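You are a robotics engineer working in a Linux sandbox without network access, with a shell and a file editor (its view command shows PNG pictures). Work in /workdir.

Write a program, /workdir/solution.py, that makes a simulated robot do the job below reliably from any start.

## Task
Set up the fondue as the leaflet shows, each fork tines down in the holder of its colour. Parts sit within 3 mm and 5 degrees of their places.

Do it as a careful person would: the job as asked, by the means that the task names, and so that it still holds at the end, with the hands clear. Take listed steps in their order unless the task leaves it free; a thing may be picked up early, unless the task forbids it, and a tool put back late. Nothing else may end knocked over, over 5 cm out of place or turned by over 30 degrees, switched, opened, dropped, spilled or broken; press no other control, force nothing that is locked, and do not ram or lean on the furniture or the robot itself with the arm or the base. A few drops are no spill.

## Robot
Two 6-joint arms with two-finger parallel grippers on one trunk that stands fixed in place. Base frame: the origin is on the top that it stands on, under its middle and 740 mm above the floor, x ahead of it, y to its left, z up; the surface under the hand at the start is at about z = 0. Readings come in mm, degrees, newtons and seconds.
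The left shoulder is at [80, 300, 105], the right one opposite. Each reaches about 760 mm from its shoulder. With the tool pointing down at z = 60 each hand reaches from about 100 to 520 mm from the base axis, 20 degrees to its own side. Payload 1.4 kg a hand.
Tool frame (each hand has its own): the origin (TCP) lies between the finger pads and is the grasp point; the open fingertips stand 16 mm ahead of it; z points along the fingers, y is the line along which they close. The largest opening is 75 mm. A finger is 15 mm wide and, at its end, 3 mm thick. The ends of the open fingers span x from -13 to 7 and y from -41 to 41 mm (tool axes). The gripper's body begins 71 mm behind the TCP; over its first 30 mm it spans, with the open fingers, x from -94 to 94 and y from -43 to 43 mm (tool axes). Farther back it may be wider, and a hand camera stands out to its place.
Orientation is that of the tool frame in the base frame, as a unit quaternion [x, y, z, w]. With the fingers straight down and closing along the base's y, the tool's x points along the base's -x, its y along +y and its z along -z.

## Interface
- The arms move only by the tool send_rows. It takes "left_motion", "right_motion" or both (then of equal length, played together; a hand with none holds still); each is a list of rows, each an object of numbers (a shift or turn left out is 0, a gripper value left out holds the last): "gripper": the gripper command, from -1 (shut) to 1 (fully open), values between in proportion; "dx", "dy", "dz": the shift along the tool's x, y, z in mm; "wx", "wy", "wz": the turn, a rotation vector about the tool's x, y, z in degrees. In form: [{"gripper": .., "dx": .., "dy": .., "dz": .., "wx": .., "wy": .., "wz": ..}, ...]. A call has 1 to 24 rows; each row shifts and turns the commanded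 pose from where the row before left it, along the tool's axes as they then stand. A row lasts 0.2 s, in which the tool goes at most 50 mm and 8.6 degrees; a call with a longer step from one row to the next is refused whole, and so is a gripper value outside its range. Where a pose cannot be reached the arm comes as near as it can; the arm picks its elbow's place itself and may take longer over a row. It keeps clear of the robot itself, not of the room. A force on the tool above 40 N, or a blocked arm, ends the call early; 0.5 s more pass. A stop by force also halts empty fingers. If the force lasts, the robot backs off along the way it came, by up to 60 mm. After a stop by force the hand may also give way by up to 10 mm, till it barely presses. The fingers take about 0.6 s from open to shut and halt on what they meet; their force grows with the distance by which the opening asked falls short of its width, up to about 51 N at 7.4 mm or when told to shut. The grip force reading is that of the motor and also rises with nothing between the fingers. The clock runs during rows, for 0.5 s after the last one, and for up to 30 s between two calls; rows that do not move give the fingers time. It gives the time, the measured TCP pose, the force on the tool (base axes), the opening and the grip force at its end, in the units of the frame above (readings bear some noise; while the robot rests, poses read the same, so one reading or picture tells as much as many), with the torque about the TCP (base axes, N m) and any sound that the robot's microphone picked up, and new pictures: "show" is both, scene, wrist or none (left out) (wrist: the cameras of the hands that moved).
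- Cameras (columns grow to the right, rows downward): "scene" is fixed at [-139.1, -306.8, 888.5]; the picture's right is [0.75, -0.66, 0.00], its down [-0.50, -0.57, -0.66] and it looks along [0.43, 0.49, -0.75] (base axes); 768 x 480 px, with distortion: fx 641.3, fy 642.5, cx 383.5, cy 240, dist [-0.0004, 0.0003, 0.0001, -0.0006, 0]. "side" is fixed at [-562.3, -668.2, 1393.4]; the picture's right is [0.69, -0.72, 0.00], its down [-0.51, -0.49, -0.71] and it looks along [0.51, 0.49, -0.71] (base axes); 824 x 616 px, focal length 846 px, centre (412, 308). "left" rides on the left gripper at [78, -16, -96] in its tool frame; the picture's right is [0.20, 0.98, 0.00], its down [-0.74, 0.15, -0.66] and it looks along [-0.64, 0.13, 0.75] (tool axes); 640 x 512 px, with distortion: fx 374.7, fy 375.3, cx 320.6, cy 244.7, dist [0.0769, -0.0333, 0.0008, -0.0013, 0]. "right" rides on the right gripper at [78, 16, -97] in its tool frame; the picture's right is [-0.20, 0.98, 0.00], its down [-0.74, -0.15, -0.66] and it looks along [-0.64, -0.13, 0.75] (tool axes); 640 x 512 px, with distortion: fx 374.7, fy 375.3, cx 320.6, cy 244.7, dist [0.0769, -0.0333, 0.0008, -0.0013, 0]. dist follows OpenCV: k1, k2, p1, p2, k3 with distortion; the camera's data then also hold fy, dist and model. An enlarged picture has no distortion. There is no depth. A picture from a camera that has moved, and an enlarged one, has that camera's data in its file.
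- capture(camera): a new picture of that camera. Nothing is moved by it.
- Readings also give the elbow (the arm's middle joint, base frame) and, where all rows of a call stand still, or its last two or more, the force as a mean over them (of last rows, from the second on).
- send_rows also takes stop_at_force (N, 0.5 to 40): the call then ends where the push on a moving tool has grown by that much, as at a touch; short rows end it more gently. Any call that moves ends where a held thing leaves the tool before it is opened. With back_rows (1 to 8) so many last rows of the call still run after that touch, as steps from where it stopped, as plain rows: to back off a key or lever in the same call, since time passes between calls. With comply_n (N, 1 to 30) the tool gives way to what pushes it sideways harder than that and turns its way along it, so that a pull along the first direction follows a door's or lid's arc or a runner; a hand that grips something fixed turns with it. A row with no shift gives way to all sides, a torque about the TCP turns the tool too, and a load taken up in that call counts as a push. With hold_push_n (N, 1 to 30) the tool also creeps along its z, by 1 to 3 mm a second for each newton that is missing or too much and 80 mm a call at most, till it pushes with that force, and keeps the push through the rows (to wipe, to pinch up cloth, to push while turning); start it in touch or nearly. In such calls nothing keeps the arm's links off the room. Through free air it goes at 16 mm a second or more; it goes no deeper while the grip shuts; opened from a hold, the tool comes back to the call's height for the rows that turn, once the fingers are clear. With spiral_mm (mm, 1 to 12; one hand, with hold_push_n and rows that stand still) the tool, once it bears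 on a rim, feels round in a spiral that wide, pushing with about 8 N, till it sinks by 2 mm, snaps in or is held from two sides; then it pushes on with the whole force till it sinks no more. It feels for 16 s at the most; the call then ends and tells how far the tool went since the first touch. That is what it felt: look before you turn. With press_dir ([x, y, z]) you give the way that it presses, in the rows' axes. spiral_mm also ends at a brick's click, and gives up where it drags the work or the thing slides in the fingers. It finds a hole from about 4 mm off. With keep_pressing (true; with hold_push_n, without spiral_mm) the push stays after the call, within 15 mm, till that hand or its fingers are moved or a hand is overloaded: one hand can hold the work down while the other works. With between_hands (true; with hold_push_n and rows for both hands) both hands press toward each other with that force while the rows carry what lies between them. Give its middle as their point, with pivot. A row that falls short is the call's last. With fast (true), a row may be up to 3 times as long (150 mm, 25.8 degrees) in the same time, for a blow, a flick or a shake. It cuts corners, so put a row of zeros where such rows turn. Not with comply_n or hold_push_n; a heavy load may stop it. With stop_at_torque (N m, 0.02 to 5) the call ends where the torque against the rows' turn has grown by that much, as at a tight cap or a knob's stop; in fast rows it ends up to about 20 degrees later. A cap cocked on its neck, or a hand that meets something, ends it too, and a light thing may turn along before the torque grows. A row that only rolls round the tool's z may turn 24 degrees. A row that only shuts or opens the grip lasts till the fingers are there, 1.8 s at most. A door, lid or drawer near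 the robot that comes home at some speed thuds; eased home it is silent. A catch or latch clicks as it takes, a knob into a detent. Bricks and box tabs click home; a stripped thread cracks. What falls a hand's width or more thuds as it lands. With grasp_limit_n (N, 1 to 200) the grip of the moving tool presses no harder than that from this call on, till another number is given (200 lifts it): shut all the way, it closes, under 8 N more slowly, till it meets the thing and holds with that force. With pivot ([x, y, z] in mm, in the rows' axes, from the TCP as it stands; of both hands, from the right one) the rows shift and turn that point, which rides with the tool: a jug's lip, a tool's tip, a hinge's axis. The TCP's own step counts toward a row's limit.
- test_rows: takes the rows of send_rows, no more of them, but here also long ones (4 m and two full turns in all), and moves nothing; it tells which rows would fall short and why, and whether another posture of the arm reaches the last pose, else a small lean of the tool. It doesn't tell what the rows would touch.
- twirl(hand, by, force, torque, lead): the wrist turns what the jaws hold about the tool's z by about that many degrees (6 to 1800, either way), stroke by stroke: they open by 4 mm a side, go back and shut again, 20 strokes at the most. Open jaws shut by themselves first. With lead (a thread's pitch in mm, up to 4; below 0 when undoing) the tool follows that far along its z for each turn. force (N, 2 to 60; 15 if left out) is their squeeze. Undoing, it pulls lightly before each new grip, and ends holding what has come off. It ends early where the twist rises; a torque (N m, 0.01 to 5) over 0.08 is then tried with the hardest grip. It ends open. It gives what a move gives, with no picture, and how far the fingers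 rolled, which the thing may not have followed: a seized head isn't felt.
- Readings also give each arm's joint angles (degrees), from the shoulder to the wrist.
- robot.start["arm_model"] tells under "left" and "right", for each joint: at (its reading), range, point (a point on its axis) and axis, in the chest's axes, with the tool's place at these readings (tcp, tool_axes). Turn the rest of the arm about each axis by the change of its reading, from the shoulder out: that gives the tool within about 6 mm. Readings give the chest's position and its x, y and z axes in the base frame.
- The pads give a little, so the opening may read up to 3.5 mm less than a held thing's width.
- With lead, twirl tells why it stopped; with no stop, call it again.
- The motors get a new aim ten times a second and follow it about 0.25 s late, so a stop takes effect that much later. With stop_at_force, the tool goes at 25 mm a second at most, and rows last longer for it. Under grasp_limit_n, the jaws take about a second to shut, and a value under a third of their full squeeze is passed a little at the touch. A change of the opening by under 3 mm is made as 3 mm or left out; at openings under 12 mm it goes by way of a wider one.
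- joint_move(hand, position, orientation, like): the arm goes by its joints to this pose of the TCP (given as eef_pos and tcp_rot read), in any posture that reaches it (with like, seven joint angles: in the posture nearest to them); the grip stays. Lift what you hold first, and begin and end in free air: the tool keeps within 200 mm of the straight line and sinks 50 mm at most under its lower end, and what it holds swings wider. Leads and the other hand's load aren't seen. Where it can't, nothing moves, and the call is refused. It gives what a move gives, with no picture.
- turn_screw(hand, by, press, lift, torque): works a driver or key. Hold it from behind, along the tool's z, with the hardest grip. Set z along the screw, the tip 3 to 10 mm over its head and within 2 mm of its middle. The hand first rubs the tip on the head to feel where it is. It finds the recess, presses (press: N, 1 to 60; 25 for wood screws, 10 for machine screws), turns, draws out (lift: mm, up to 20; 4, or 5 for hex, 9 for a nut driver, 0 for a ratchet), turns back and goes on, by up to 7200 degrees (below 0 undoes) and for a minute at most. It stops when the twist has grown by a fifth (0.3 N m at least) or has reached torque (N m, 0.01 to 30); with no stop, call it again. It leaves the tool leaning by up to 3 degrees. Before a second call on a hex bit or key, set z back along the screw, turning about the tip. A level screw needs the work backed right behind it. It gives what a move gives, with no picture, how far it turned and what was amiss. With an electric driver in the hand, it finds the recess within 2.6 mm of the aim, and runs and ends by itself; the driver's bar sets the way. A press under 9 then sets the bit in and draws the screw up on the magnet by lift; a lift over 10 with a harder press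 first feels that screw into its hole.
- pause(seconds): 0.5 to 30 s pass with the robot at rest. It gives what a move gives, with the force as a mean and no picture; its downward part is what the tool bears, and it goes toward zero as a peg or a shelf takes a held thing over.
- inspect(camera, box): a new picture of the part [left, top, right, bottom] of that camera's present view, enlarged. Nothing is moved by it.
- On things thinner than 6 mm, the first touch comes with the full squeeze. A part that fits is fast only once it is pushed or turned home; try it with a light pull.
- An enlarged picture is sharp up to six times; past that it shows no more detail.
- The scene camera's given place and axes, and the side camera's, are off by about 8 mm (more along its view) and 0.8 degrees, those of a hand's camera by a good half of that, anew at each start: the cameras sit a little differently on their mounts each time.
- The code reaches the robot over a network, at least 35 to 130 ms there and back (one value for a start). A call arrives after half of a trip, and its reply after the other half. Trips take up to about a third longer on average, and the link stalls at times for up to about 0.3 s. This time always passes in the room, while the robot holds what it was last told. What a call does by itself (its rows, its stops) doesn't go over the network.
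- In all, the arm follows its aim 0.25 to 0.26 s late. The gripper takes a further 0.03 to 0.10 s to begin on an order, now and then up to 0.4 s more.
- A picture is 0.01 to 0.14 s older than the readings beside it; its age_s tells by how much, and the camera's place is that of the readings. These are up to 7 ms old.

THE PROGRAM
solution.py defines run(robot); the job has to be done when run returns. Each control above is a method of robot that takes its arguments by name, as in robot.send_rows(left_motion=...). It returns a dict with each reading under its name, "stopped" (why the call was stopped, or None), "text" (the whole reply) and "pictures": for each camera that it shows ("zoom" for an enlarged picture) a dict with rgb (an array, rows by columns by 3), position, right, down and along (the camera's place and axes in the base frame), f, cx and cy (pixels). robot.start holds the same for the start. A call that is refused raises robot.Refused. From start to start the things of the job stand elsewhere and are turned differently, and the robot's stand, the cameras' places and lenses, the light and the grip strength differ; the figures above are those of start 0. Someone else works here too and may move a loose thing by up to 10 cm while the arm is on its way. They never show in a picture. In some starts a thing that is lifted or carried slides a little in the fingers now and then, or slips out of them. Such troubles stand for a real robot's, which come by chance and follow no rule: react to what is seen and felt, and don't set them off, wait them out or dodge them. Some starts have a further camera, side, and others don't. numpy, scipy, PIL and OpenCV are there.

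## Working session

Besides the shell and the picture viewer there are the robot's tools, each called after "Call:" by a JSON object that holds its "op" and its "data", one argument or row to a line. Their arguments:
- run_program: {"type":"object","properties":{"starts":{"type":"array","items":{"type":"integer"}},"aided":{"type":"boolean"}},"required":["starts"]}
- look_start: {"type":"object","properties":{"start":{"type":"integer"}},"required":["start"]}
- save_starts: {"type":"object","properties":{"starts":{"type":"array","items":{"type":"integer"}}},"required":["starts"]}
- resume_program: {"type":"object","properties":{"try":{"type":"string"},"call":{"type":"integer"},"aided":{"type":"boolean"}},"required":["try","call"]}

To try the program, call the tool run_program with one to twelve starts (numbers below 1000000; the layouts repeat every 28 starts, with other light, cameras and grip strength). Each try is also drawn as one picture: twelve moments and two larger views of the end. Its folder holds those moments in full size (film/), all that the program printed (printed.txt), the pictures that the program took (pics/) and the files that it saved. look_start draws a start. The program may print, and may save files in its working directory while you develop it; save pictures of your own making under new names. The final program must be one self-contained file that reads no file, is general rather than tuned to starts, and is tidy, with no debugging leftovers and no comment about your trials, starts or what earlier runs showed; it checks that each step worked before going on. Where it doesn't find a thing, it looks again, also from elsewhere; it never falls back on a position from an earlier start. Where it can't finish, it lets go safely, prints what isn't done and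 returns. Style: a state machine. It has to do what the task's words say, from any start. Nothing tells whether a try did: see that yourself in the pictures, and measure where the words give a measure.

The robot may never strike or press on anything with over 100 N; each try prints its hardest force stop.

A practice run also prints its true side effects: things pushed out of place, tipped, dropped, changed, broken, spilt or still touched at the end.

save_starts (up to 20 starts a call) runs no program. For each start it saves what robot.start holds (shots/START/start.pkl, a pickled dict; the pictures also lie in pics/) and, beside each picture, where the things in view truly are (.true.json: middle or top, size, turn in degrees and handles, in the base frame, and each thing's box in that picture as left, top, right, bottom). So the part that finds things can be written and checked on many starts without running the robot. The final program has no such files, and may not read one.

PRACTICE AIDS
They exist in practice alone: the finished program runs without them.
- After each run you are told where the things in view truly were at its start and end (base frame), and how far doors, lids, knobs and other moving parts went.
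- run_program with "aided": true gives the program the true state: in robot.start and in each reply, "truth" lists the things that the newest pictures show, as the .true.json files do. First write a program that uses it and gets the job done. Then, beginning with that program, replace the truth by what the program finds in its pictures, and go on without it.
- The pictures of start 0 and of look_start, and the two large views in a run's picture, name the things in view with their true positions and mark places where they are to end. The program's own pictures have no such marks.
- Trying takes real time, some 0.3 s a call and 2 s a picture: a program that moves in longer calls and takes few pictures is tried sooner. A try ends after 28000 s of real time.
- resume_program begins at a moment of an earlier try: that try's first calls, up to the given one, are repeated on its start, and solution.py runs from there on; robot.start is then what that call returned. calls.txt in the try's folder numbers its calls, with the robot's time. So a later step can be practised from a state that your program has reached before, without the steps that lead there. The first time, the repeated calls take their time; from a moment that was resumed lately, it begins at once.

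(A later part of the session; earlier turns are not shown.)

```bash
cd /workdir; cat dev/src/k_job.py
```

```text
# ---------------------------------------------------------------- taking hold of things and putting them down

class Hands(Planner):
    TOUCH = 24                                          # N; more than the joints' friction shows
    GROUNDED = 9                                        # N; an upward push which shows that a fingertip stands on something
    CLOSING = np.array([1.5, 1.5, 1.5, 2, 2, 2])        # how far a thing moves as fingers shut or open on it
    TUMBLE = np.array([9, 9, 6, 6, 6, 6])               # how far it may end from below where it fell onto its seat
    SLIDING = np.array([1.2, 0.1, 1.2, 0.3, 2, 0.7])    # how far it may creep in them, in the tool's axes

    def doubt_grip(self, arm, sigmas):
        reach = lever(arm.held.T[:3, 3] - (0, 0, 10))
        self.belief.loosen(arm.held.slots, reach @ np.diag(sigmas ** 2.0) @ reach.T)

    @staticmethod
    def gripping(arm):
        return max(arm.grip.width - 7, 0.8) < arm.gap < arm.grip.width + 4

    def mislay(self, thing):
        """Notes that a thing may have fallen anywhere."""
        self.belief.hand_over(thing, None)
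        thing.fall()

    def lose(self, arm):
        """Notes that what an arm held has fallen, perhaps onto its seat."""
        thing, arm.held = arm.held, None
        arm.bear(None)
        if thing.offset and norm(thing.world[:2, 3] - self.seat(thing)[:2, 3]) < 35:
            self.belief.hand_over(thing, self.slate)
            thing.T = at(*thing.T[:2, 3], thing.place[2]) @ rz(bearing(thing.T[:3, 0]))
            self.belief.loosen(thing.slots, self.TUMBLE)
        else:
            self.mislay(thing)
            thing.T = at(*carry(thing.world, thing.shape.middle)[:2], 0) @ thing.on_table

    def check_held(self, arm, sliding=1.0, witness=None):
        """Looks how a thing sits in the hand."""
        thing = arm.held
        for sigmas in (sliding * self.SLIDING, 4 * self.CLOSING):
            if not self.gripping(arm):
                raise Setback(f"the {thing.name} has slipped from the hand")
            self.doubt_grip(arm, sigmas)
            seen = {witness and self.look(witness, thing)[thing], self.look(arm)[thing]}
            if False not in seen:
                return
        if True not in seen:
            raise Setback(f"the {thing.name} is not in the hand as it should be")

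    def grasp(self, arm, thing, grip):
        """Brings the open fingers round a thing and shuts them; gives False if it turns out to lie elsewhere."""
        def aim(distance):
            return thing.world @ withdrawn(grip, distance)

        arm.rest(3, grip.opening)
        planned, seen = aim(0), []
        self.go(arm, arm.angles(aim(grip.depth + HOVER)))
        for distance, within in ((grip.depth + 5, 1.5), (3, 1.2), (0, 0.9)):
            seen.append(self.look(arm)[thing])
            if distance and (False in seen or True not in seen):
                thing.missing = thing.parent is None
                raise Setback(f"the {thing.name} is not where it was")
            if apart(planned, aim(0), 30) > 15:
                return False
            if distance or arm.push < self.GROUNDED:
                arm.settle(aim(distance), np.array([0, 0, 12]), within, most_push=self.GROUNDED, stop_at_force=self.TOUCH)
        if apart(arm.tool.world, aim(0), 0) > 9:
            raise Setback(f"the fingers don't get round the {thing.name}")
        arm.rest(4, 0)
        arm.grip = grip
        if not self.gripping(arm):
            arm.rest(3, grip.opening)
            self.belief.loosen(thing.slots, 3 * self.CLOSING)
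            raise Setback(f"the fingers missed the {thing.name}")
        arm.held = thing
        self.belief.hand_over(thing, arm.tool)
        self.doubt_grip(arm, self.CLOSING)
        return True

    def withdraw(self, arm, thing, grip, gap):
        """Opens the fingers to a gap and draws them off a thing."""
        arm.rest(4, gap)
        arm.held = None
        arm.rebase()
        arm.draw_off(thing.world[:3, :3] @ grip.out * (grip.depth + HOVER))

    def line_up(self, arm, goal, depth, sure):
        """Glides a held thing down to just over its seat, which keeps the joints' friction steady; gives the arm that watches."""
        thing, watchers = arm.held, [self.other(arm)] * (sure < np.inf)
        witness = self.study(thing, watchers, sure)
        for within in (1.3, 1.6, 1.9, 2.2, 2.6):
            for height in (15, 11, 7):
                arm.bring(up(depth + height) @ goal())
            self.check_held(arm, 0.25, witness)
            witness = self.study(thing, watchers, 1.6 * sure) or witness
            error = arm.bring(up(depth + 3) @ goal())
            if norm(error[:2]) < within + 2 * (not watchers) and norm(error[3:]) < within:
                break
            arm.slide(up(depth + HOVER) @ goal() @ inv(thing.T))
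        else:
            raise Setback(f"the {thing.name} can't be lined up")
        return witness

    def lower(self, arm, goal, depth, resting):
        """Lowers a held thing into its seat in short steps, as long as it follows; near the end it takes its resting pose."""
        thing, height, step = arm.held, depth + 3, 5
        while height > 0:
            height, step = max(height - step, 0), 9 if 18 < height < depth - 10 else 5
            error = arm.bring(up(height) @ goal() @ (resting if height < 20 else np.eye(4)), 0.4, stop_at_force=self.TOUCH)
            entered = height - error[2] < depth - 8
            if -error[2] > (13 if entered else 7) or norm(error[:2]) > 6:
                raise Setback(f"the {thing.name} does not go down")
        if error[2] > -3 or entered:
            arm.settle(goal() @ resting @ inv(thing.T), thing.T[:3, 3], 0.9, 3, stop_at_force=self.TOUCH)

    def release(self, arm, goal, parent):
        """Gives a thing's weight over to what it stands on and opens the fingers."""
        thing = arm.held
        grip, resting = self.present_grip(arm), up(np.clip(goal[2, 3] - thing.world[2, 3], -2, 0) - 1) @ arm.tool.world
        self.belief.hand_over(thing, parent)
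        self.belief.loosen(thing.slots, self.CLOSING)
        arm.bear(None)
        arm.slide(resting, pace=4)
        self.withdraw(arm, thing, grip, min(grip.width + 12, FULL_GAP))

    def put(self, arm, goal, depth=0, parent=None):
        """Brings what an arm holds into the pose that goal() gives, and leaves it there; gives the arm that watched."""
        thing, planned, allowance = arm.held, goal() @ inv(arm.held.T), np.zeros(3)
        resting, sure, near = (thing.resting, thing.sure, thing.near) if parent else (np.eye(4), np.inf, np.inf)

        def aim():
            if parent and parent.missing or apart(planned, goal() @ inv(thing.T), 30) > 22:
                raise Setback(f"the {thing.name} or its seat is not where it was")
            return at(*allowance) @ goal()

        self.go(arm, arm.angles(up(depth + HOVER) @ planned))
        self.check_held(arm)
        for attempt in itertools.count():
            witness = self.line_up(arm, aim, depth, sure)
            self.lower(arm, aim, depth, resting)
            self.check_held(arm, 0.5, witness)
            miss = change(thing.world @ up(depth), goal() @ resting @ up(depth))
            if miss[2] < -max(3.5 if parent else 6, depth / 6) or parent and norm(miss[:2]) > 4:
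                raise Setback(f"the {thing.name} is not in its seat")
            if norm(miss[:2]) < near + 0.25 * attempt:
                self.release(arm, goal(), parent)
                return witness
            allowance[:2] += 0.5 * miss[:2]
            arm.slide(up(depth + HOVER) @ aim() @ inv(thing.T))

    def put_away(self, arm, passing_on):
        """Sets what an arm holds down on a free spot, or else where it came from; tells whether there was such a spot."""
        thing = arm.held
        if thing in self.forks:
            thing.face(-UP)
        spot = self.best_spot(arm, thing, self.present_grip(arm), passing_on)
        self.park(self.other(arm))
        self.put(arm, lambda: thing.origin if spot is None else spot, thing.depth * (spot is None))
        if self.look(arm)[thing] and thing in self.stack and spot is not None:
            self.belief.level(thing, None, 0)
        return spot is not None

    def misfit(self, thing):
        """How far a thing is from sitting in its place, as a share of what is allowed."""
        off = norm(np.array([self.seat(thing)[:3, 3], carry(self.slate.world, thing.place)]) - thing.world[:3, 3]).max()
        lean = angle_between(thing.world[:3, 2], self.slate.world[:3, 2])
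        spin = abs(wrap(bearing((inv(self.slate.world) @ thing.world)[:3, 0]), thing.period)) if thing.period > ROUND else 0
        return max(off / 3, lean / 5, spin / 5)

    def sight(self, thing, haste):
        """Makes sure of a thing's pose on the slate."""
        self.study(thing, self.arms, haste * thing.sure)
        if self.vagueness(thing) > 3:
            self.mislay(thing)
            raise Setback(f"the {thing.name} is not to be seen in its place")

    def verify(self, thing, allowed):
        """Checks how a thing sits; the more setbacks it has had, the more is allowed."""
        if self.misfit(thing) > allowed - 0.25:
            self.study(thing, self.arms, thing.sure)
        thing.placed = self.misfit(thing) < min(allowed + 0.1 * self.setbacks[thing], thing.limit)
        if not thing.placed:
            raise Setback(f"the {thing.name} does not sit right")


# ---------------------------------------------------------------- the job, as a state machine

class Job(Hands):
    """Each state is a method that gives the next one."""

    MOST_SETBACKS = 10                          # with any one thing
    BERTH = 7                                   # mm that hands keep from the finished stack
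    SHOVE = np.array([1, 1, 0, 0, 0, 1])        # how far the pot may be pushed as it is covered

    def __init__(self, robot):
        super().__init__(robot)
        self.troubles = Setback, Stopped, robot.Refused, np.linalg.LinAlgError
        self.setbacks = collections.Counter()
        self.pot, *self.covers = self.stack[3:]
        self.due = self.thing = self.arm = self.spin = None
        self.awake = self.regrip = False

    def run(self):
        state = self.wake
        while state:
            try:
                state = state()
            except self.troubles as trouble:
                print(f"Setback in {state.__name__}: {trouble}")
                self.setbacks[self.thing] += 1
                state = self.recover if self.setbacks[self.thing] < self.MOST_SETBACKS else self.give_up

    def wake(self):
        for arm in self.arms:
            arm.swing([arm.aimed() - (0, 30, 0, 0, 0, 0)], 0.8)
        for arm in self.arms:
            self.park(arm)
            for turn_aside in (-25, 25, 0):
                if self.sight_fingers(arm):
                    break
                self.go(arm, arm.aimed() + (0, 0, 0, 0, turn_aside, 0))
        self.awake = True
        return self.survey

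    def survey(self):
        self.look_for(self.things)
        return self.choose

    def choose(self):
        forks = sorted(self.forks, key=lambda fork: (not isinstance(fork.parent, Tool), self.setbacks[fork] // 3))
        self.due = due = next((thing for thing in (*self.stack, *forks) if not thing.placed), None)
        if due is None:
            return self.review
        for part in self.stack:
            part.berth = self.BERTH * (due in forks)
        in_the_way = [thing for thing in self.stack[self.stack.index(due):] if thing.parent is self.slate] if due in self.stack else []
        self.arm = arm = next((arm for arm in self.arms if arm.held), None)
        self.thing = thing = arm.held if arm else [due, *in_the_way][-1]
        if not self.look_for([self.slate, thing]):
            raise Setback(f"the {thing.name if thing.missing else 'slate'} can't be found")
        if thing.offset is None:
            self.slate.missing = True
            raise Setback("the holders' colours are not clear")
        if arm is None:
            hopeful = thing.parent is self.slate and (self.vagueness(thing) > 3 or thing is due and self.misfit(thing) < thing.allowed)
            return self.check if hopeful else self.pick
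        self.spin = self.best_seating(arm, 2 * self.setbacks[thing]) if thing is due and not self.regrip else None
        if self.spin is not None:
            return self.place
        if arm.grip.kind == "offer" and self.best_taking(self.other(arm), thing)[0] < np.inf:
            return self.hand_over
        return self.set_down

    def pick(self):
        thing = self.thing
        thing.origin, thing.placed, self.regrip, seated = thing.world, False, False, thing.parent is self.slate
        arm, grip = self.best_pick(thing, thing is self.due, 3 * self.setbacks[thing])
        self.park(self.other(arm))
        thing.tried.append(thing.world @ grip.pose)
        if self.grasp(arm, thing, grip):
            thing.tried.clear()
            arm.bear(thing)
            arm.draw_off(UP * (HOVER + 15 + thing.depth * seated))
            self.check_held(arm)
        return self.choose

    def hand_over(self):
        giver, taker, fork = self.arm, self.other(self.arm), self.thing
        q, grip = self.best_meeting(giver, self.best_taking(taker, fork)[1])
        self.regrip = False
        self.park(taker)
        self.go(giver, q)
        self.check_held(giver)
        if self.grasp(taker, fork, grip):
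            giver.bear(None)
            taker.bear(fork)
            self.withdraw(giver, fork, giver.grip, giver.grip.opening)
            self.check_held(taker, 1, giver)
            self.park(giver)
        return self.choose

    def set_down(self):
        self.thing.ferried += 1
        if not self.put_away(self.arm, True):
            raise Setback(f"no free spot for the {self.thing.name}")
        return self.choose

    def place(self):
        arm, thing = self.arm, self.thing
        self.park(self.other(arm))
        short = at(*polar(thing.creep, bearing(arm.foot.world[:3, 3] - self.seat(thing)[:3, 3])))
        witness = self.put(arm, lambda: short @ self.target(thing) @ self.spin, thing.depth, self.slate)
        if thing in self.covers:
            self.belief.loosen(self.pot.slots, self.SHOVE)
        if witness:
            self.look(witness, thing)
        self.look(arm)
        return self.check

    def check(self):
        self.sight(self.thing, 1.3)
        if self.thing in self.covers:
            self.sight(self.pot, 1.6)
            self.verify(self.pot, self.pot.allowed + 0.15)
        self.verify(self.thing, self.thing.allowed)
        return self.choose

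    def review(self):
        outer = [*self.stack[2:], *self.forks]
        for thing in outer:
            self.belief.loosen(thing.slots, self.CLOSING)
        for self.thing in reversed(outer):
            self.sight(self.thing, 2)
        for self.thing in outer:
            self.verify(self.thing, min(self.thing.allowed + 0.25, 1))
        return self.finish

    def recover(self):
        if not self.awake:
            return self.wake
        for arm in self.arms:
            arm.rest(2)
            if arm.held and arm.gap < max(arm.grip.width - 10, 0.8):
                self.lose(arm)
            if arm.held:
                self.belief.hand_over(arm.held, arm.tool)
                arm.bear(arm.held)
                self.regrip = arm.grip.kind != "take" and self.setbacks[arm.held] % 4 == 3
            if self.room_to_move(arm, arm.aimed()[None])[0][0] < 10:
                rise = arm.held.depth + HOVER if arm.held else 40
                arm.swing([self.raised(arm, arm.aimed(), arm.tool.T[2, 3] + rise * share) for share in (0.3, 0.6, 1)], 0.3)
        return self.choose

    def finish(self):
        for arm in self.arms:
            self.park(arm)
        print("The fondue is set up.")

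    def give_up(self):
        print("Not done:", ", ".join(thing.name for thing in (*self.stack, *self.forks) if not thing.placed))
        for arm in self.arms:
            with contextlib.suppress(*self.troubles):
                if arm.held:
                    self.put_away(arm, False)
            with contextlib.suppress(*self.troubles):
                if arm.held:
                    arm.slide(up(-carry(arm.held.world, arm.held.shape.surface)[:, 2].min()) @ arm.tool.world, stop_at_force=8)
            with contextlib.suppress(*self.troubles):
                if arm.held:
                    self.belief.hand_over(arm.held, None)
                    self.withdraw(arm, arm.held, arm.grip, arm.grip.opening)
                self.park(arm)


def run(robot):
    Job(robot).run()
```

```bash
cd /workdir; cat dev/src/a_geom.py dev/src/b_shapes.py dev/src/c_belief.py
```

```text
"""Sets up the fondue as the leaflet shows: burner, flame ring, stand, pot, splash guard and lid, then the four forks.

The hands' cameras find each thing by its colours and fit its shape to its edges. One Kalman filter joins these fits
and so also learns where the hands and their cameras truly are. A planner picks arms, grips and clear routes; what one
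arm can't finish is passed to the other, by way of the table or, for a fork, in the air. The state machine at the end
(Job) looks at the result of each step before it goes on.
"""
import collections
import contextlib
import functools
import itertools

import cv2
import numpy as np
from scipy import ndimage
from scipy.sparse.csgraph import dijkstra
from scipy.spatial import ConvexHull, KDTree
from scipy.spatial.transform import Rotation

RAD = np.pi / 180
UP = np.array([0.0, 0.0, 1.0])


# ---------------------------------------------------------------- poses (4x4 matrices or stacks of them; mm, degrees)

def pose(R=np.eye(3), p=(0, 0, 0)):
    T = np.zeros((*np.broadcast_shapes(np.shape(R)[:-2], np.shape(p)[:-1]), 4, 4))
    T[..., :3, :3], T[..., :3, 3], T[..., 3, 3] = R, p, 1
    return T


def at(x, y, z):
    return pose(p=np.stack(np.broadcast_arrays(x, y, z), -1))


def up(height):
    return at(0, 0, height)


def about(axis, angle):
    angle, i, j = np.asarray(angle) * RAD, (axis + 1) % 3, (axis + 2) % 3
    T = np.zeros((*angle.shape, 4, 4))
    T[..., axis, axis] = T[..., 3, 3] = 1
    T[..., i, i] = T[..., j, j] = np.cos(angle)
    T[..., j, i], T[..., i, j] = np.sin(angle), -np.sin(angle)
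    return T


def rx(angle):
    return about(0, angle)


def ry(angle):
    return about(1, angle)


def rz(angle):
    return about(2, angle)


def turn(vector):
    return cv2.Rodrigues(np.asarray(vector, float) * RAD)[0]


def turn_of(R):
    return Rotation.from_matrix(R).as_rotvec() / RAD


def inv(T):
    R = np.swapaxes(T[..., :3, :3], -1, -2)
    return pose(R, -(R @ T[..., :3, 3:])[..., 0])


def tidy(T):
    u, _, v = np.linalg.svd(T[:3, :3])
    return pose(u @ v, T[:3, 3])


def carry(T, points):
    return np.asarray(points) @ np.swapaxes(T[..., :3, :3], -1, -2) + (T[..., None, :3, 3] if T.ndim > 2 else T[:3, 3])


def change(A, B):
    """Shift and turn (about A's origin, in the outer axes) that take pose A to pose B."""
    return np.r_[B[:3, 3] - A[:3, 3], turn_of(B[:3, :3] @ A[:3, :3].T)]


def changed(T, step):
    return pose(turn(step[3:]) @ T[:3, :3], T[:3, 3] + step[:3])


def apart(A, B, reach):
    """How far points within reach of the origin may move from pose A to pose B."""
    step = change(A, B)
    return norm(step[:3]) + reach * norm(step[3:]) * RAD


def lever(arm):
    """Takes a small shift and turn about one point to the same about a point that lies arm further."""
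    M = np.eye(6)
    M[:3, 3:] = np.cross(np.eye(3), arm).T * RAD
    return M


def both(R):
    """Turns the axes of a shift and turn."""
    return np.kron(np.eye(2), R[:3, :3])


def norm(v):
    return np.linalg.norm(v, axis=-1)


def unit(v):
    return v / np.maximum(norm(v), 1e-9)[..., None]


def angle_between(a, b):
    return np.arccos(np.clip((unit(a) * unit(b)).sum(-1), -1, 1)) / RAD


def bearing(v):
    return np.arctan2(v[..., 1], v[..., 0]) / RAD


def wrap(angle, period=360):
    return (angle + period / 2) % period - period / 2


def polar(radius, angle, z=0.0):
    return np.stack(np.broadcast_arrays(radius * np.cos(angle * RAD), radius * np.sin(angle * RAD), z), -1)


def grid(*axes):
    """All combinations of the axes' values, as one array for each axis."""
    return [values.ravel() for values in np.meshgrid(*axes, indexing="ij")]


# ---------------------------------------------------------------- shapes

def box(low, high, T=np.eye(4)):
    return carry(T, list(itertools.product(*zip(low, high))))


class Shape:
    """A thing's solids (upright tubes and convex hulls), the edges that a camera sees on it, and its colours."""

    def __init__(self, tubes=(), hulls=(), rings=(), walls=(), lines=(), marks=(), blur=0.0):
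        self.blur = blur                                        # mm by which gloss may shift an edge
        self.tubes = np.array(tubes, float).reshape(-1, 6)      # x, y, inner r, outer r, low z, high z
        self.hulls = [np.array(h, float) for h in hulls]
        self.planes = [np.unique(ConvexHull(h).equations.round(5), axis=0) for h in self.hulls]
        self.rings = list(rings)                                # x, y, r, z
        self.walls = list(walls)                                # x, y, low r, low z, high r, high z
        self.lines = [np.array(ends, float) for ends in lines]
        self.marks = [(colour, np.array(points, float).reshape(-1, 3)) for colour, points in marks]
        bounds = self.hulls + [box((x - r, y - r, a), (x + r, y + r, b)) for x, y, _, r, a, b in self.tubes]
        self.low, self.high = np.vstack(bounds).min(0), np.vstack(bounds).max(0)
        self.middle, self.radius = (self.low + self.high) / 2, norm(self.high - self.low) / 2

    def edges(self, eye, spacing):
        """Points on the edges as seen from eye, in the shape's own frame, their tangents, and the stretch of edge that each is on."""
        points, tangents, stretches, lines = [], [], [], list(self.lines)
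        for x, y, r, z in self.rings:
            angles = np.linspace(0, 360, max(8, int(2 * np.pi * r / spacing)), endpoint=False)
            points.append(polar(r, angles, z) + (x, y, 0))
            tangents.append(polar(1, angles + 90))
            stretches.append(10 * len(points) + angles // 90)
        for x, y, r0, z0, r1, z1 in self.walls:
            away, level_r = eye[:2] - (x, y), r0 + (r1 - r0) * (eye[2] - z0) / (z1 - z0)
            if norm(away) > 1.1 * abs(level_r):
                for sign in (1, -1):
                    angle = bearing(away) + sign * np.arccos(level_r / norm(away)) / RAD
                    lines.append((polar(r0, angle, z0) + (x, y, 0), polar(r1, angle, z1) + (x, y, 0)))
        for a, b in lines:
            count = max(2, int(norm(b - a) / spacing))
            points.append(a + np.outer((np.arange(count) + 0.5) / count, b - a))
            tangents.append(np.tile(unit(b - a), (count, 1)))
            stretches.append(10 * len(points) + norm(points[-1] - a) // 75)
        return np.vstack(points), np.vstack(tangents), np.hstack(stretches)

    def skin(self, spacing, growth=0.0):
        """Points all over the solids, so far apart at the origin and by growth more for each mm from it."""
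        dense = list(self.hulls)
        for x, y, inner, outer, low, high in self.tubes:
            r, z, angle = grid([outer, inner], np.r_[low, high, low:high:spacing / 2], np.arange(0, 360, 4.0))
            dense.append(polar(r, angle, z) + (x, y, 0))
        a, b = grid(np.linspace(0, 1, 17), np.linspace(0, 1, 17))
        shares = np.c_[a, b, 1 - a - b][a + b <= 1]
        shares = shares[np.argsort(shares.min(1), kind="stable")]
        dense += [(shares @ h[ConvexHull(h).simplices]).swapaxes(0, 1).reshape(-1, 3) for h in self.hulls]
        dense, kept = np.vstack(dense), []
        while len(dense):
            kept.append(dense[0])
            dense = dense[norm(dense - dense[0]) > spacing + growth * norm(dense[0])]
        return np.array(kept)

    def surface(self):
        return self.skin(min(9, self.radius / 7) if self.radius < 100 else 16)

    def hides(self, points, eye, grow):
        """Which points the solids, grown by so much, hide from eye."""
        ray = eye - points
        ray[np.abs(ray) < 1e-6] = 1e-6
        hidden = np.zeros(len(points), bool)
        if len(self.tubes):
            x, y, inner, outer, low, high = self.tubes.T[:, :, None]
            px, py = points[:, 0] - x, points[:, 1] - y
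            a = ray[:, 0] ** 2 + ray[:, 1] ** 2
            b, c = px * ray[:, 0] + py * ray[:, 1], px ** 2 + py ** 2
            root = np.sqrt(np.maximum(b * b - a * (c - (outer + grow) ** 2), 0))
            ends = (low - grow - points[:, 2]) / ray[:, 2], (high + grow - points[:, 2]) / ray[:, 2]
            t0 = np.maximum(np.maximum((-b - root) / a, np.minimum(*ends)), 0)
            t1 = np.minimum(np.minimum((-b + root) / a, np.maximum(*ends)), 1)
            widest = np.maximum(a * t0 * t0 + 2 * b * t0, a * t1 * t1 + 2 * b * t1) + c
            hidden |= ((t1 > t0) & (widest > np.maximum(inner - grow, 0) ** 2)).any(0)
        for planes in self.planes:
            slope = ray @ planes[:, :3].T
            t = (grow - points @ planes[:, :3].T - planes[:, 3]) / np.where(slope == 0, 1e-9, slope)
            hidden |= np.where(slope < 0, t, 0).max(1).clip(0) < np.where(slope >= 0, t, 1).min(1).clip(None, 1)
        return hidden

    def distance(self, points, within=45):
        """Distance of each point from the solids (below zero inside), up to within."""
        result = np.full(points.shape[:-1], float(within))
        near = ((points > self.low - within) & (points < self.high + within)).all(-1)
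        points, nearest = points[near], result[near]
        for x, y, inner, outer, low, high in self.tubes:
            r = np.hypot(points[:, 0] - x, points[:, 1] - y)
            across = np.maximum(r - outer, inner - r) if inner else r - outer
            along = np.maximum(points[:, 2] - high, low - points[:, 2])
            nearest = np.minimum(nearest, np.hypot(across.clip(0), along.clip(0)) + np.maximum(across, along).clip(None, 0))
        for planes in self.planes:
            nearest = np.minimum(nearest, (planes[:, :3] @ points.T + planes[:, 3:]).max(0))
        result[near] = nearest
        return result
# ---------------------------------------------------------------- the parts of the set (z = 0 is what each stands on)

def chain(points):
    return list(zip(points, points[1:]))


def outline(x, y, z, T=np.eye(4)):
    return chain(carry(T, [(-x, -y, z), (x, -y, z), (x, y, z), (-x, y, z), (-x, -y, z)]))


def wall(x, y, r, low, high):
    return x, y, r, low, r, high


def circle(r, z, count=12, start=0.0):
    return polar(r, start + np.arange(count) * 360 / count, z)


COLOURS = ("blue", "yellow", "green", "white")
SLATE_TOP, SOCKET_TOP, HOLDER_FLOOR, HOLDER_TOP = 14.0, 25.4, 14.5, 67.7
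SEAT = -25.0
LEG_ANGLES = (90, 210, 330)
LEGS = circle(56, 0, 3, LEG_ANGLES[0])[:, :2]
SOCKETS = LEGS + (SEAT, 0)
HOLDERS = [(82.0, y) for y in (-57.0, -19.0, 19.0, 57.0)]

SLATE = Shape(
    tubes=[(SEAT, 0, 29.5, 32.5, SLATE_TOP, 18.8), *[(x, y, 0, 8.4, SLATE_TOP, SOCKET_TOP) for x, y in SOCKETS],
           *[(x, y, 0, r, z, HOLDER_TOP) for x, y in HOLDERS for r, z in ((8.9, SLATE_TOP), (10.3, 56.7))]],
    hulls=[box((-104.5, -79.5, 0.7), (104.5, 79.5, 12.8))],
    rings=[(SEAT, 0, 30, 19.2), (SEAT, 0, 29, SLATE_TOP), (SEAT, 0, 32.8, SLATE_TOP),
           *[(x, y, 8.7, z) for x, y in SOCKETS for z in (SLATE_TOP, SOCKET_TOP)],
           *[(x, y, 10.4, z) for x, y in HOLDERS for z in (56.4, HOLDER_TOP)]],
    walls=[*[wall(x, y, 8.7, SLATE_TOP, SOCKET_TOP) for x, y in SOCKETS],
           *[wall(x, y, *sizes) for x, y in HOLDERS for sizes in ((8.9, SLATE_TOP, 56), (10.4, 57, HOLDER_TOP))]],
    lines=outline(104.85, 79.85, 12.8) + outline(104.85, 79.85, 0.5),
    marks=[("dark", np.column_stack(grid([-95, -45, -5, 45], [-70, -15, 15, 70], [SLATE_TOP]))),
           ("brass", np.vstack([circle(6.5, SOCKET_TOP, 4) + (x, y, 0) for x, y in SOCKETS])),
           ("painted", np.vstack([circle(8, HOLDER_TOP, 4) + (x, y, 0) for x, y in HOLDERS]))])

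BURNER = Shape(
    tubes=[(0, 0, 0, 27.7, 1, 22), (0, 0, 0, 24.5, 22, 31), (0, 0, 0, 23.5, 31, 32)],
    rings=[(0, 0, 27.7, 0.9), (0, 0, 28, 21.9), (0, 0, 24.5, 24), (0, 0, 24.5, 31), (0, 0, 23.5, 32), (0, 0, 11.9, 32.1)],
    walls=[wall(0, 0, 28, 2, 22)],
    marks=[("dark", circle(7, 32.1, 6)), ("plain", circle(18, 32.1))])

FLAME_RING = Shape(
    tubes=[(0, 0, 13.5, 27.6, 8, 10.8), (0, 0, 25, 27.8, 0.3, 9)],
    rings=[(0, 0, 28, 0), (0, 0, 27.8, 10.8), (0, 0, 13.4, 10.8), *[(x, y, 2.5, 10.9) for x, y, _ in circle(21, 0, 8)]],
    walls=[wall(0, 0, 27.9, 0, 9)],
    marks=[("brass", circle(21, 11.1, 8, 22.5)), ("not brass", np.vstack([circle(6, 11.1, 4), circle(38, 11.1)]))])

STAND = Shape(
    tubes=[(0, 0, 36, 61.7, 59.6, 63.7), *[(x, y, 0, 3.6, 0.9, 60) for x, y in LEGS]],
    hulls=[box((50.5, -5.5, 63.7), (59, 5.5, 70), rz(a)) for a in LEG_ANGLES],
    rings=[*[(0, 0, r, z) for r in (36, 61.7) for z in (59.5, 63.7)], *[(x, y, 3.4, 0.8) for x, y in LEGS]],
    walls=[wall(x, y, 3.7, 1, 59.5) for x, y in LEGS],
    marks=[("dark", circle(46, 64.1))])

POT = Shape(
    tubes=[*[(0, 0, 45.1 + 0.107 * (z + 7), 47.2 + 0.107 * z, max(z, 1), min(z + 7, 55.7)) for z in range(0, 56, 7)],
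           (0, 0, 0, 45, 1, 4)],
    hulls=[box((-14.4, 51, 42), (14.4, 69.2, 46.6), rz(a)) for a in (0, 180)],
    rings=[(0, 0, 53.75, 55.7), (0, 0, 50.8, 55.7), (0, 0, 47.8, 2.2)],
    walls=[(0, 0, 47.9, 2, 53.65, 55.7)],
    lines=[carry(rz(a) @ up(z), ends) for a in (0, 180) for z in (41.8, 46.7)
           for ends in ([(-12, 69.3, 0), (12, 69.3, 0)], *[[(x, 54, 0), (x, 67, 0)] for x in (-14.5, 14.5)])],
    marks=[("cream", circle(32, 56.1)), ("red", circle(52.2, 56.1)), ("red", np.column_stack(grid([-8, 8], [-62, 62], [48])))])

GUARD = Shape(
    tubes=[(0, 0, 31.8, 34, 14, 24), (0, 0, 45, 56, 6.9, 8.9), (0, 0, 40, 47, 9, 11.5), (0, 0, 34, 40, 11.5, 14),
           (0, 0, 47, 49, 0.5, 7)],
    rings=[(0, 0, 56, 6.8), (0, 0, 56, 8.9), (0, 0, 34, 16), (0, 0, 33.9, 24), (0, 0, 31.9, 24), (0, 0, 31.8, 14)],
    walls=[wall(0, 0, 34, 16, 24)],
    marks=[("plain", circle(46, 12.5))])

LID = Shape(
    tubes=[(0, 0, 0, 35.8, 5.2, 8.3), (0, 0, 0, 18, 8, 11.1), (0, 0, 0, 4.8, 11, 19.5), (0, 0, 0, 10.6, 19.3, 27.8),
           (0, 0, 0, 30, 0.5, 5.5)],
    rings=[(0, 0, 35.8, 5.1), (0, 0, 35.9, 8.2), (0, 0, 10.8, 19.3), (0, 0, 10.5, 28)],
    walls=[wall(0, 0, 10.8, 19.3, 27.6), wall(0, 0, 4.8, 12.6, 19.3)],
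    marks=[("red", circle(27, 10)), ("dark", circle(5, 28.5, 4))])


def fork_shape(colour):
    """A fork stands on its tines."""
    return Shape(
        tubes=[(0, 0, 0, 5.8, 98, 155), (0, 0, 0, 1.6, 2, 98)],
        rings=[(0, 0, 5.9, 98.4), (0, 0, 5, 156.3)],
        walls=[wall(0, 0, 6, 99, 154), wall(0, 0, 1.7, 23, 94), (0, 0, 3, 94, 5.7, 98)],
        marks=[(colour, np.column_stack(grid([0], [0], np.linspace(103, 151, 6)))),
               ("not " + colour, np.column_stack(grid([-15, 15], [0], [80, 110, 125, 140, 170])))],
        blur=0.45)


# ---------------------------------------------------------------- the robot

@functools.cache
def fingers(gap):
    hulls, lines = [], []
    for side in (1, -1):
        def spots(*points):
            return np.array([(x, side * (gap / 2 + y), z) for x, y, z in points])
        hulls += [spots(*[(x, y, 16) for x in (7, -5) for y in (0, 2.5)], (7, 0, -11), (7, 7.3, -11), (-29, 0, -11), (-29, 4, -11)),
                  spots((7, 0, -11), (7, 7.3, -11), (-29, 0, -11), (-29, 4, -11), (-50, 1, -35), (-50, 9, -35),
                        *[(x, y, z) for x in (7, -72) for y, z in ((2, -48), (23.5, -50), (2, -66), (23.5, -66))])]
        lines += [spots((7, 2.58, 15), (7, 6.8, -8.6)), spots((7, 8.1, -13.2), (6.8, 23.6, -50)), spots((6.5, 0.5, 16), (6.5, 2, 16))]
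        if gap > 60:
            lines += [spots((-5.8, -0.4, 14), (-41.4, 1.6, -25)), spots((5, 0, 16), (-3, 0, 16))]
    return Shape(hulls=hulls, lines=lines)


def camera_housing(side):
    return Shape(hulls=[box((55, -16 * side - 24, -135), (104, -16 * side + 24, -80)), box((0, -30, -150), (60, 30, -105))])


PALM = Shape(hulls=[box((-94, -43, -100), (7, 43, -66)), box((-94, -55, -66), (-70, 55, -48))])
LINKS = [Shape([(0, 0, 0, 50, -105, 45)]), Shape([(0, 0, 0, 45, -35, 300)]), Shape([(-50, 0, 0, 48, -35, 70), (-60, 0, 0, 38, 70, 280)]),
         Shape([(0, 0, 0, 48, -35, 105)]), Shape([(0, 0, 0, 40, -30, 70)])]
MAST = Shape([(0, 0, 0, 50, 0, 80), (0, 0, 0, 30, 80, 900)])
# ---------------------------------------------------------------- what is believed: a tree of frames and a Kalman filter

class Frame:
    """A pose within a parent frame, with the shape that stands there: as a screen it is wider by grow, as an obstacle by berth."""

    def __init__(self, T=np.eye(4), parent=None, shape=None, grow=-0.25, berth=0):
        self.T, self.parent, self.shape, self.grow, self.berth = np.array(T), parent, shape, grow, berth
        self.slots = np.zeros(0, int)

    @property
    def world(self):
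        return self.T if self.parent is None else self.parent.world @ self.T

    def lineage(self):
        return [self] + (self.parent.lineage() if self.parent else [])

    def slopes(self):
        """How each of the frame's unknowns shifts and turns it, in its parent's axes."""
        return np.eye(6)

    def correct(self, step):
        self.T = changed(self.T, step)


class Belief:
    """The joint covariance of the errors of all frames that are not known exactly."""

    MODEL_ERROR = np.array([0.15, 0.15, 0.15, 0.12, 0.12, 0.12])

    def __init__(self):
        self.frames, self.cov = [], np.zeros((0, 0))

    def add(self, frame, sigmas):
        frame.slots = len(self.cov) + np.arange(len(sigmas))
        self.frames.append(frame)
        self.cov = np.pad(self.cov, (0, len(sigmas)))
        self.loosen(frame.slots, sigmas)
        return frame

    def loosen(self, slots, doubt, keep=1.0):
        """Keeps this share of the errors in these slots and adds new ones (sigmas or a covariance)."""
        self.cov[slots] *= np.reshape(keep, (-1, 1))
        self.cov[:, slots] *= keep
        self.cov[np.ix_(slots, slots)] += doubt if np.ndim(doubt) == 2 else np.diag(np.square(doubt))

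    def link(self, thing, base):
        """How the unknowns shift and turn a thing against a base frame, in the room's axes."""
        H, origin = np.zeros((6, len(self.cov))), thing.world[:3, 3]
        for sign, end in ((1, thing), (-1, base)):
            for frame in end.lineage() if end else []:
                if len(frame.slots):
                    axes = both(frame.parent.world) if frame.parent else np.eye(6)
                    H[:, frame.slots] += sign * lever(origin - frame.world[:3, 3]) @ axes @ frame.slopes()
        return H

    def doubt(self, thing, base=None):
        H = self.link(thing, base)
        return H @ self.cov @ H.T

    def hand_over(self, thing, parent):
        """Makes a thing ride on another frame."""
        back = inv(parent.world) if parent else np.eye(4)
        H = both(back) @ self.link(thing, parent)
        self.cov[thing.slots] = H @ self.cov
        self.cov[:, thing.slots] = self.cov @ H.T
        thing.T, thing.parent = back @ thing.world, parent

    def measure(self, H, information, pull):
        gain = self.cov @ H.T @ np.linalg.inv(np.eye(6) + information @ H @ self.cov @ H.T)
        self.cov = self.cov - gain @ information @ H @ self.cov
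        self.cov = (self.cov + self.cov.T) / 2
        step = gain @ pull
        for frame in self.frames:
            frame.correct(step[frame.slots])

    def learn(self, fit):
        size = np.repeat([norm(fit.step[:3]), norm(fit.step[3:])], 3)
        damping = np.linalg.inv(np.eye(6) + fit.information @ np.diag(self.MODEL_ERROR ** 2 + (0.03 * size) ** 2))
        self.measure(self.link(fit.thing, fit.view), damping @ fit.information, damping @ (fit.information + fit.firmness) @ fit.step)

    def level(self, thing, base, height):
        """Takes it as given that a thing stands upright at this height."""
        information = np.diag([0, 0, 10, 25, 25, 0])
        T = thing.world
        self.measure(self.link(thing, base), information, information @ np.r_[0, 0, height - T[2, 3], np.cross(T[:3, 2], UP) / RAD])
```

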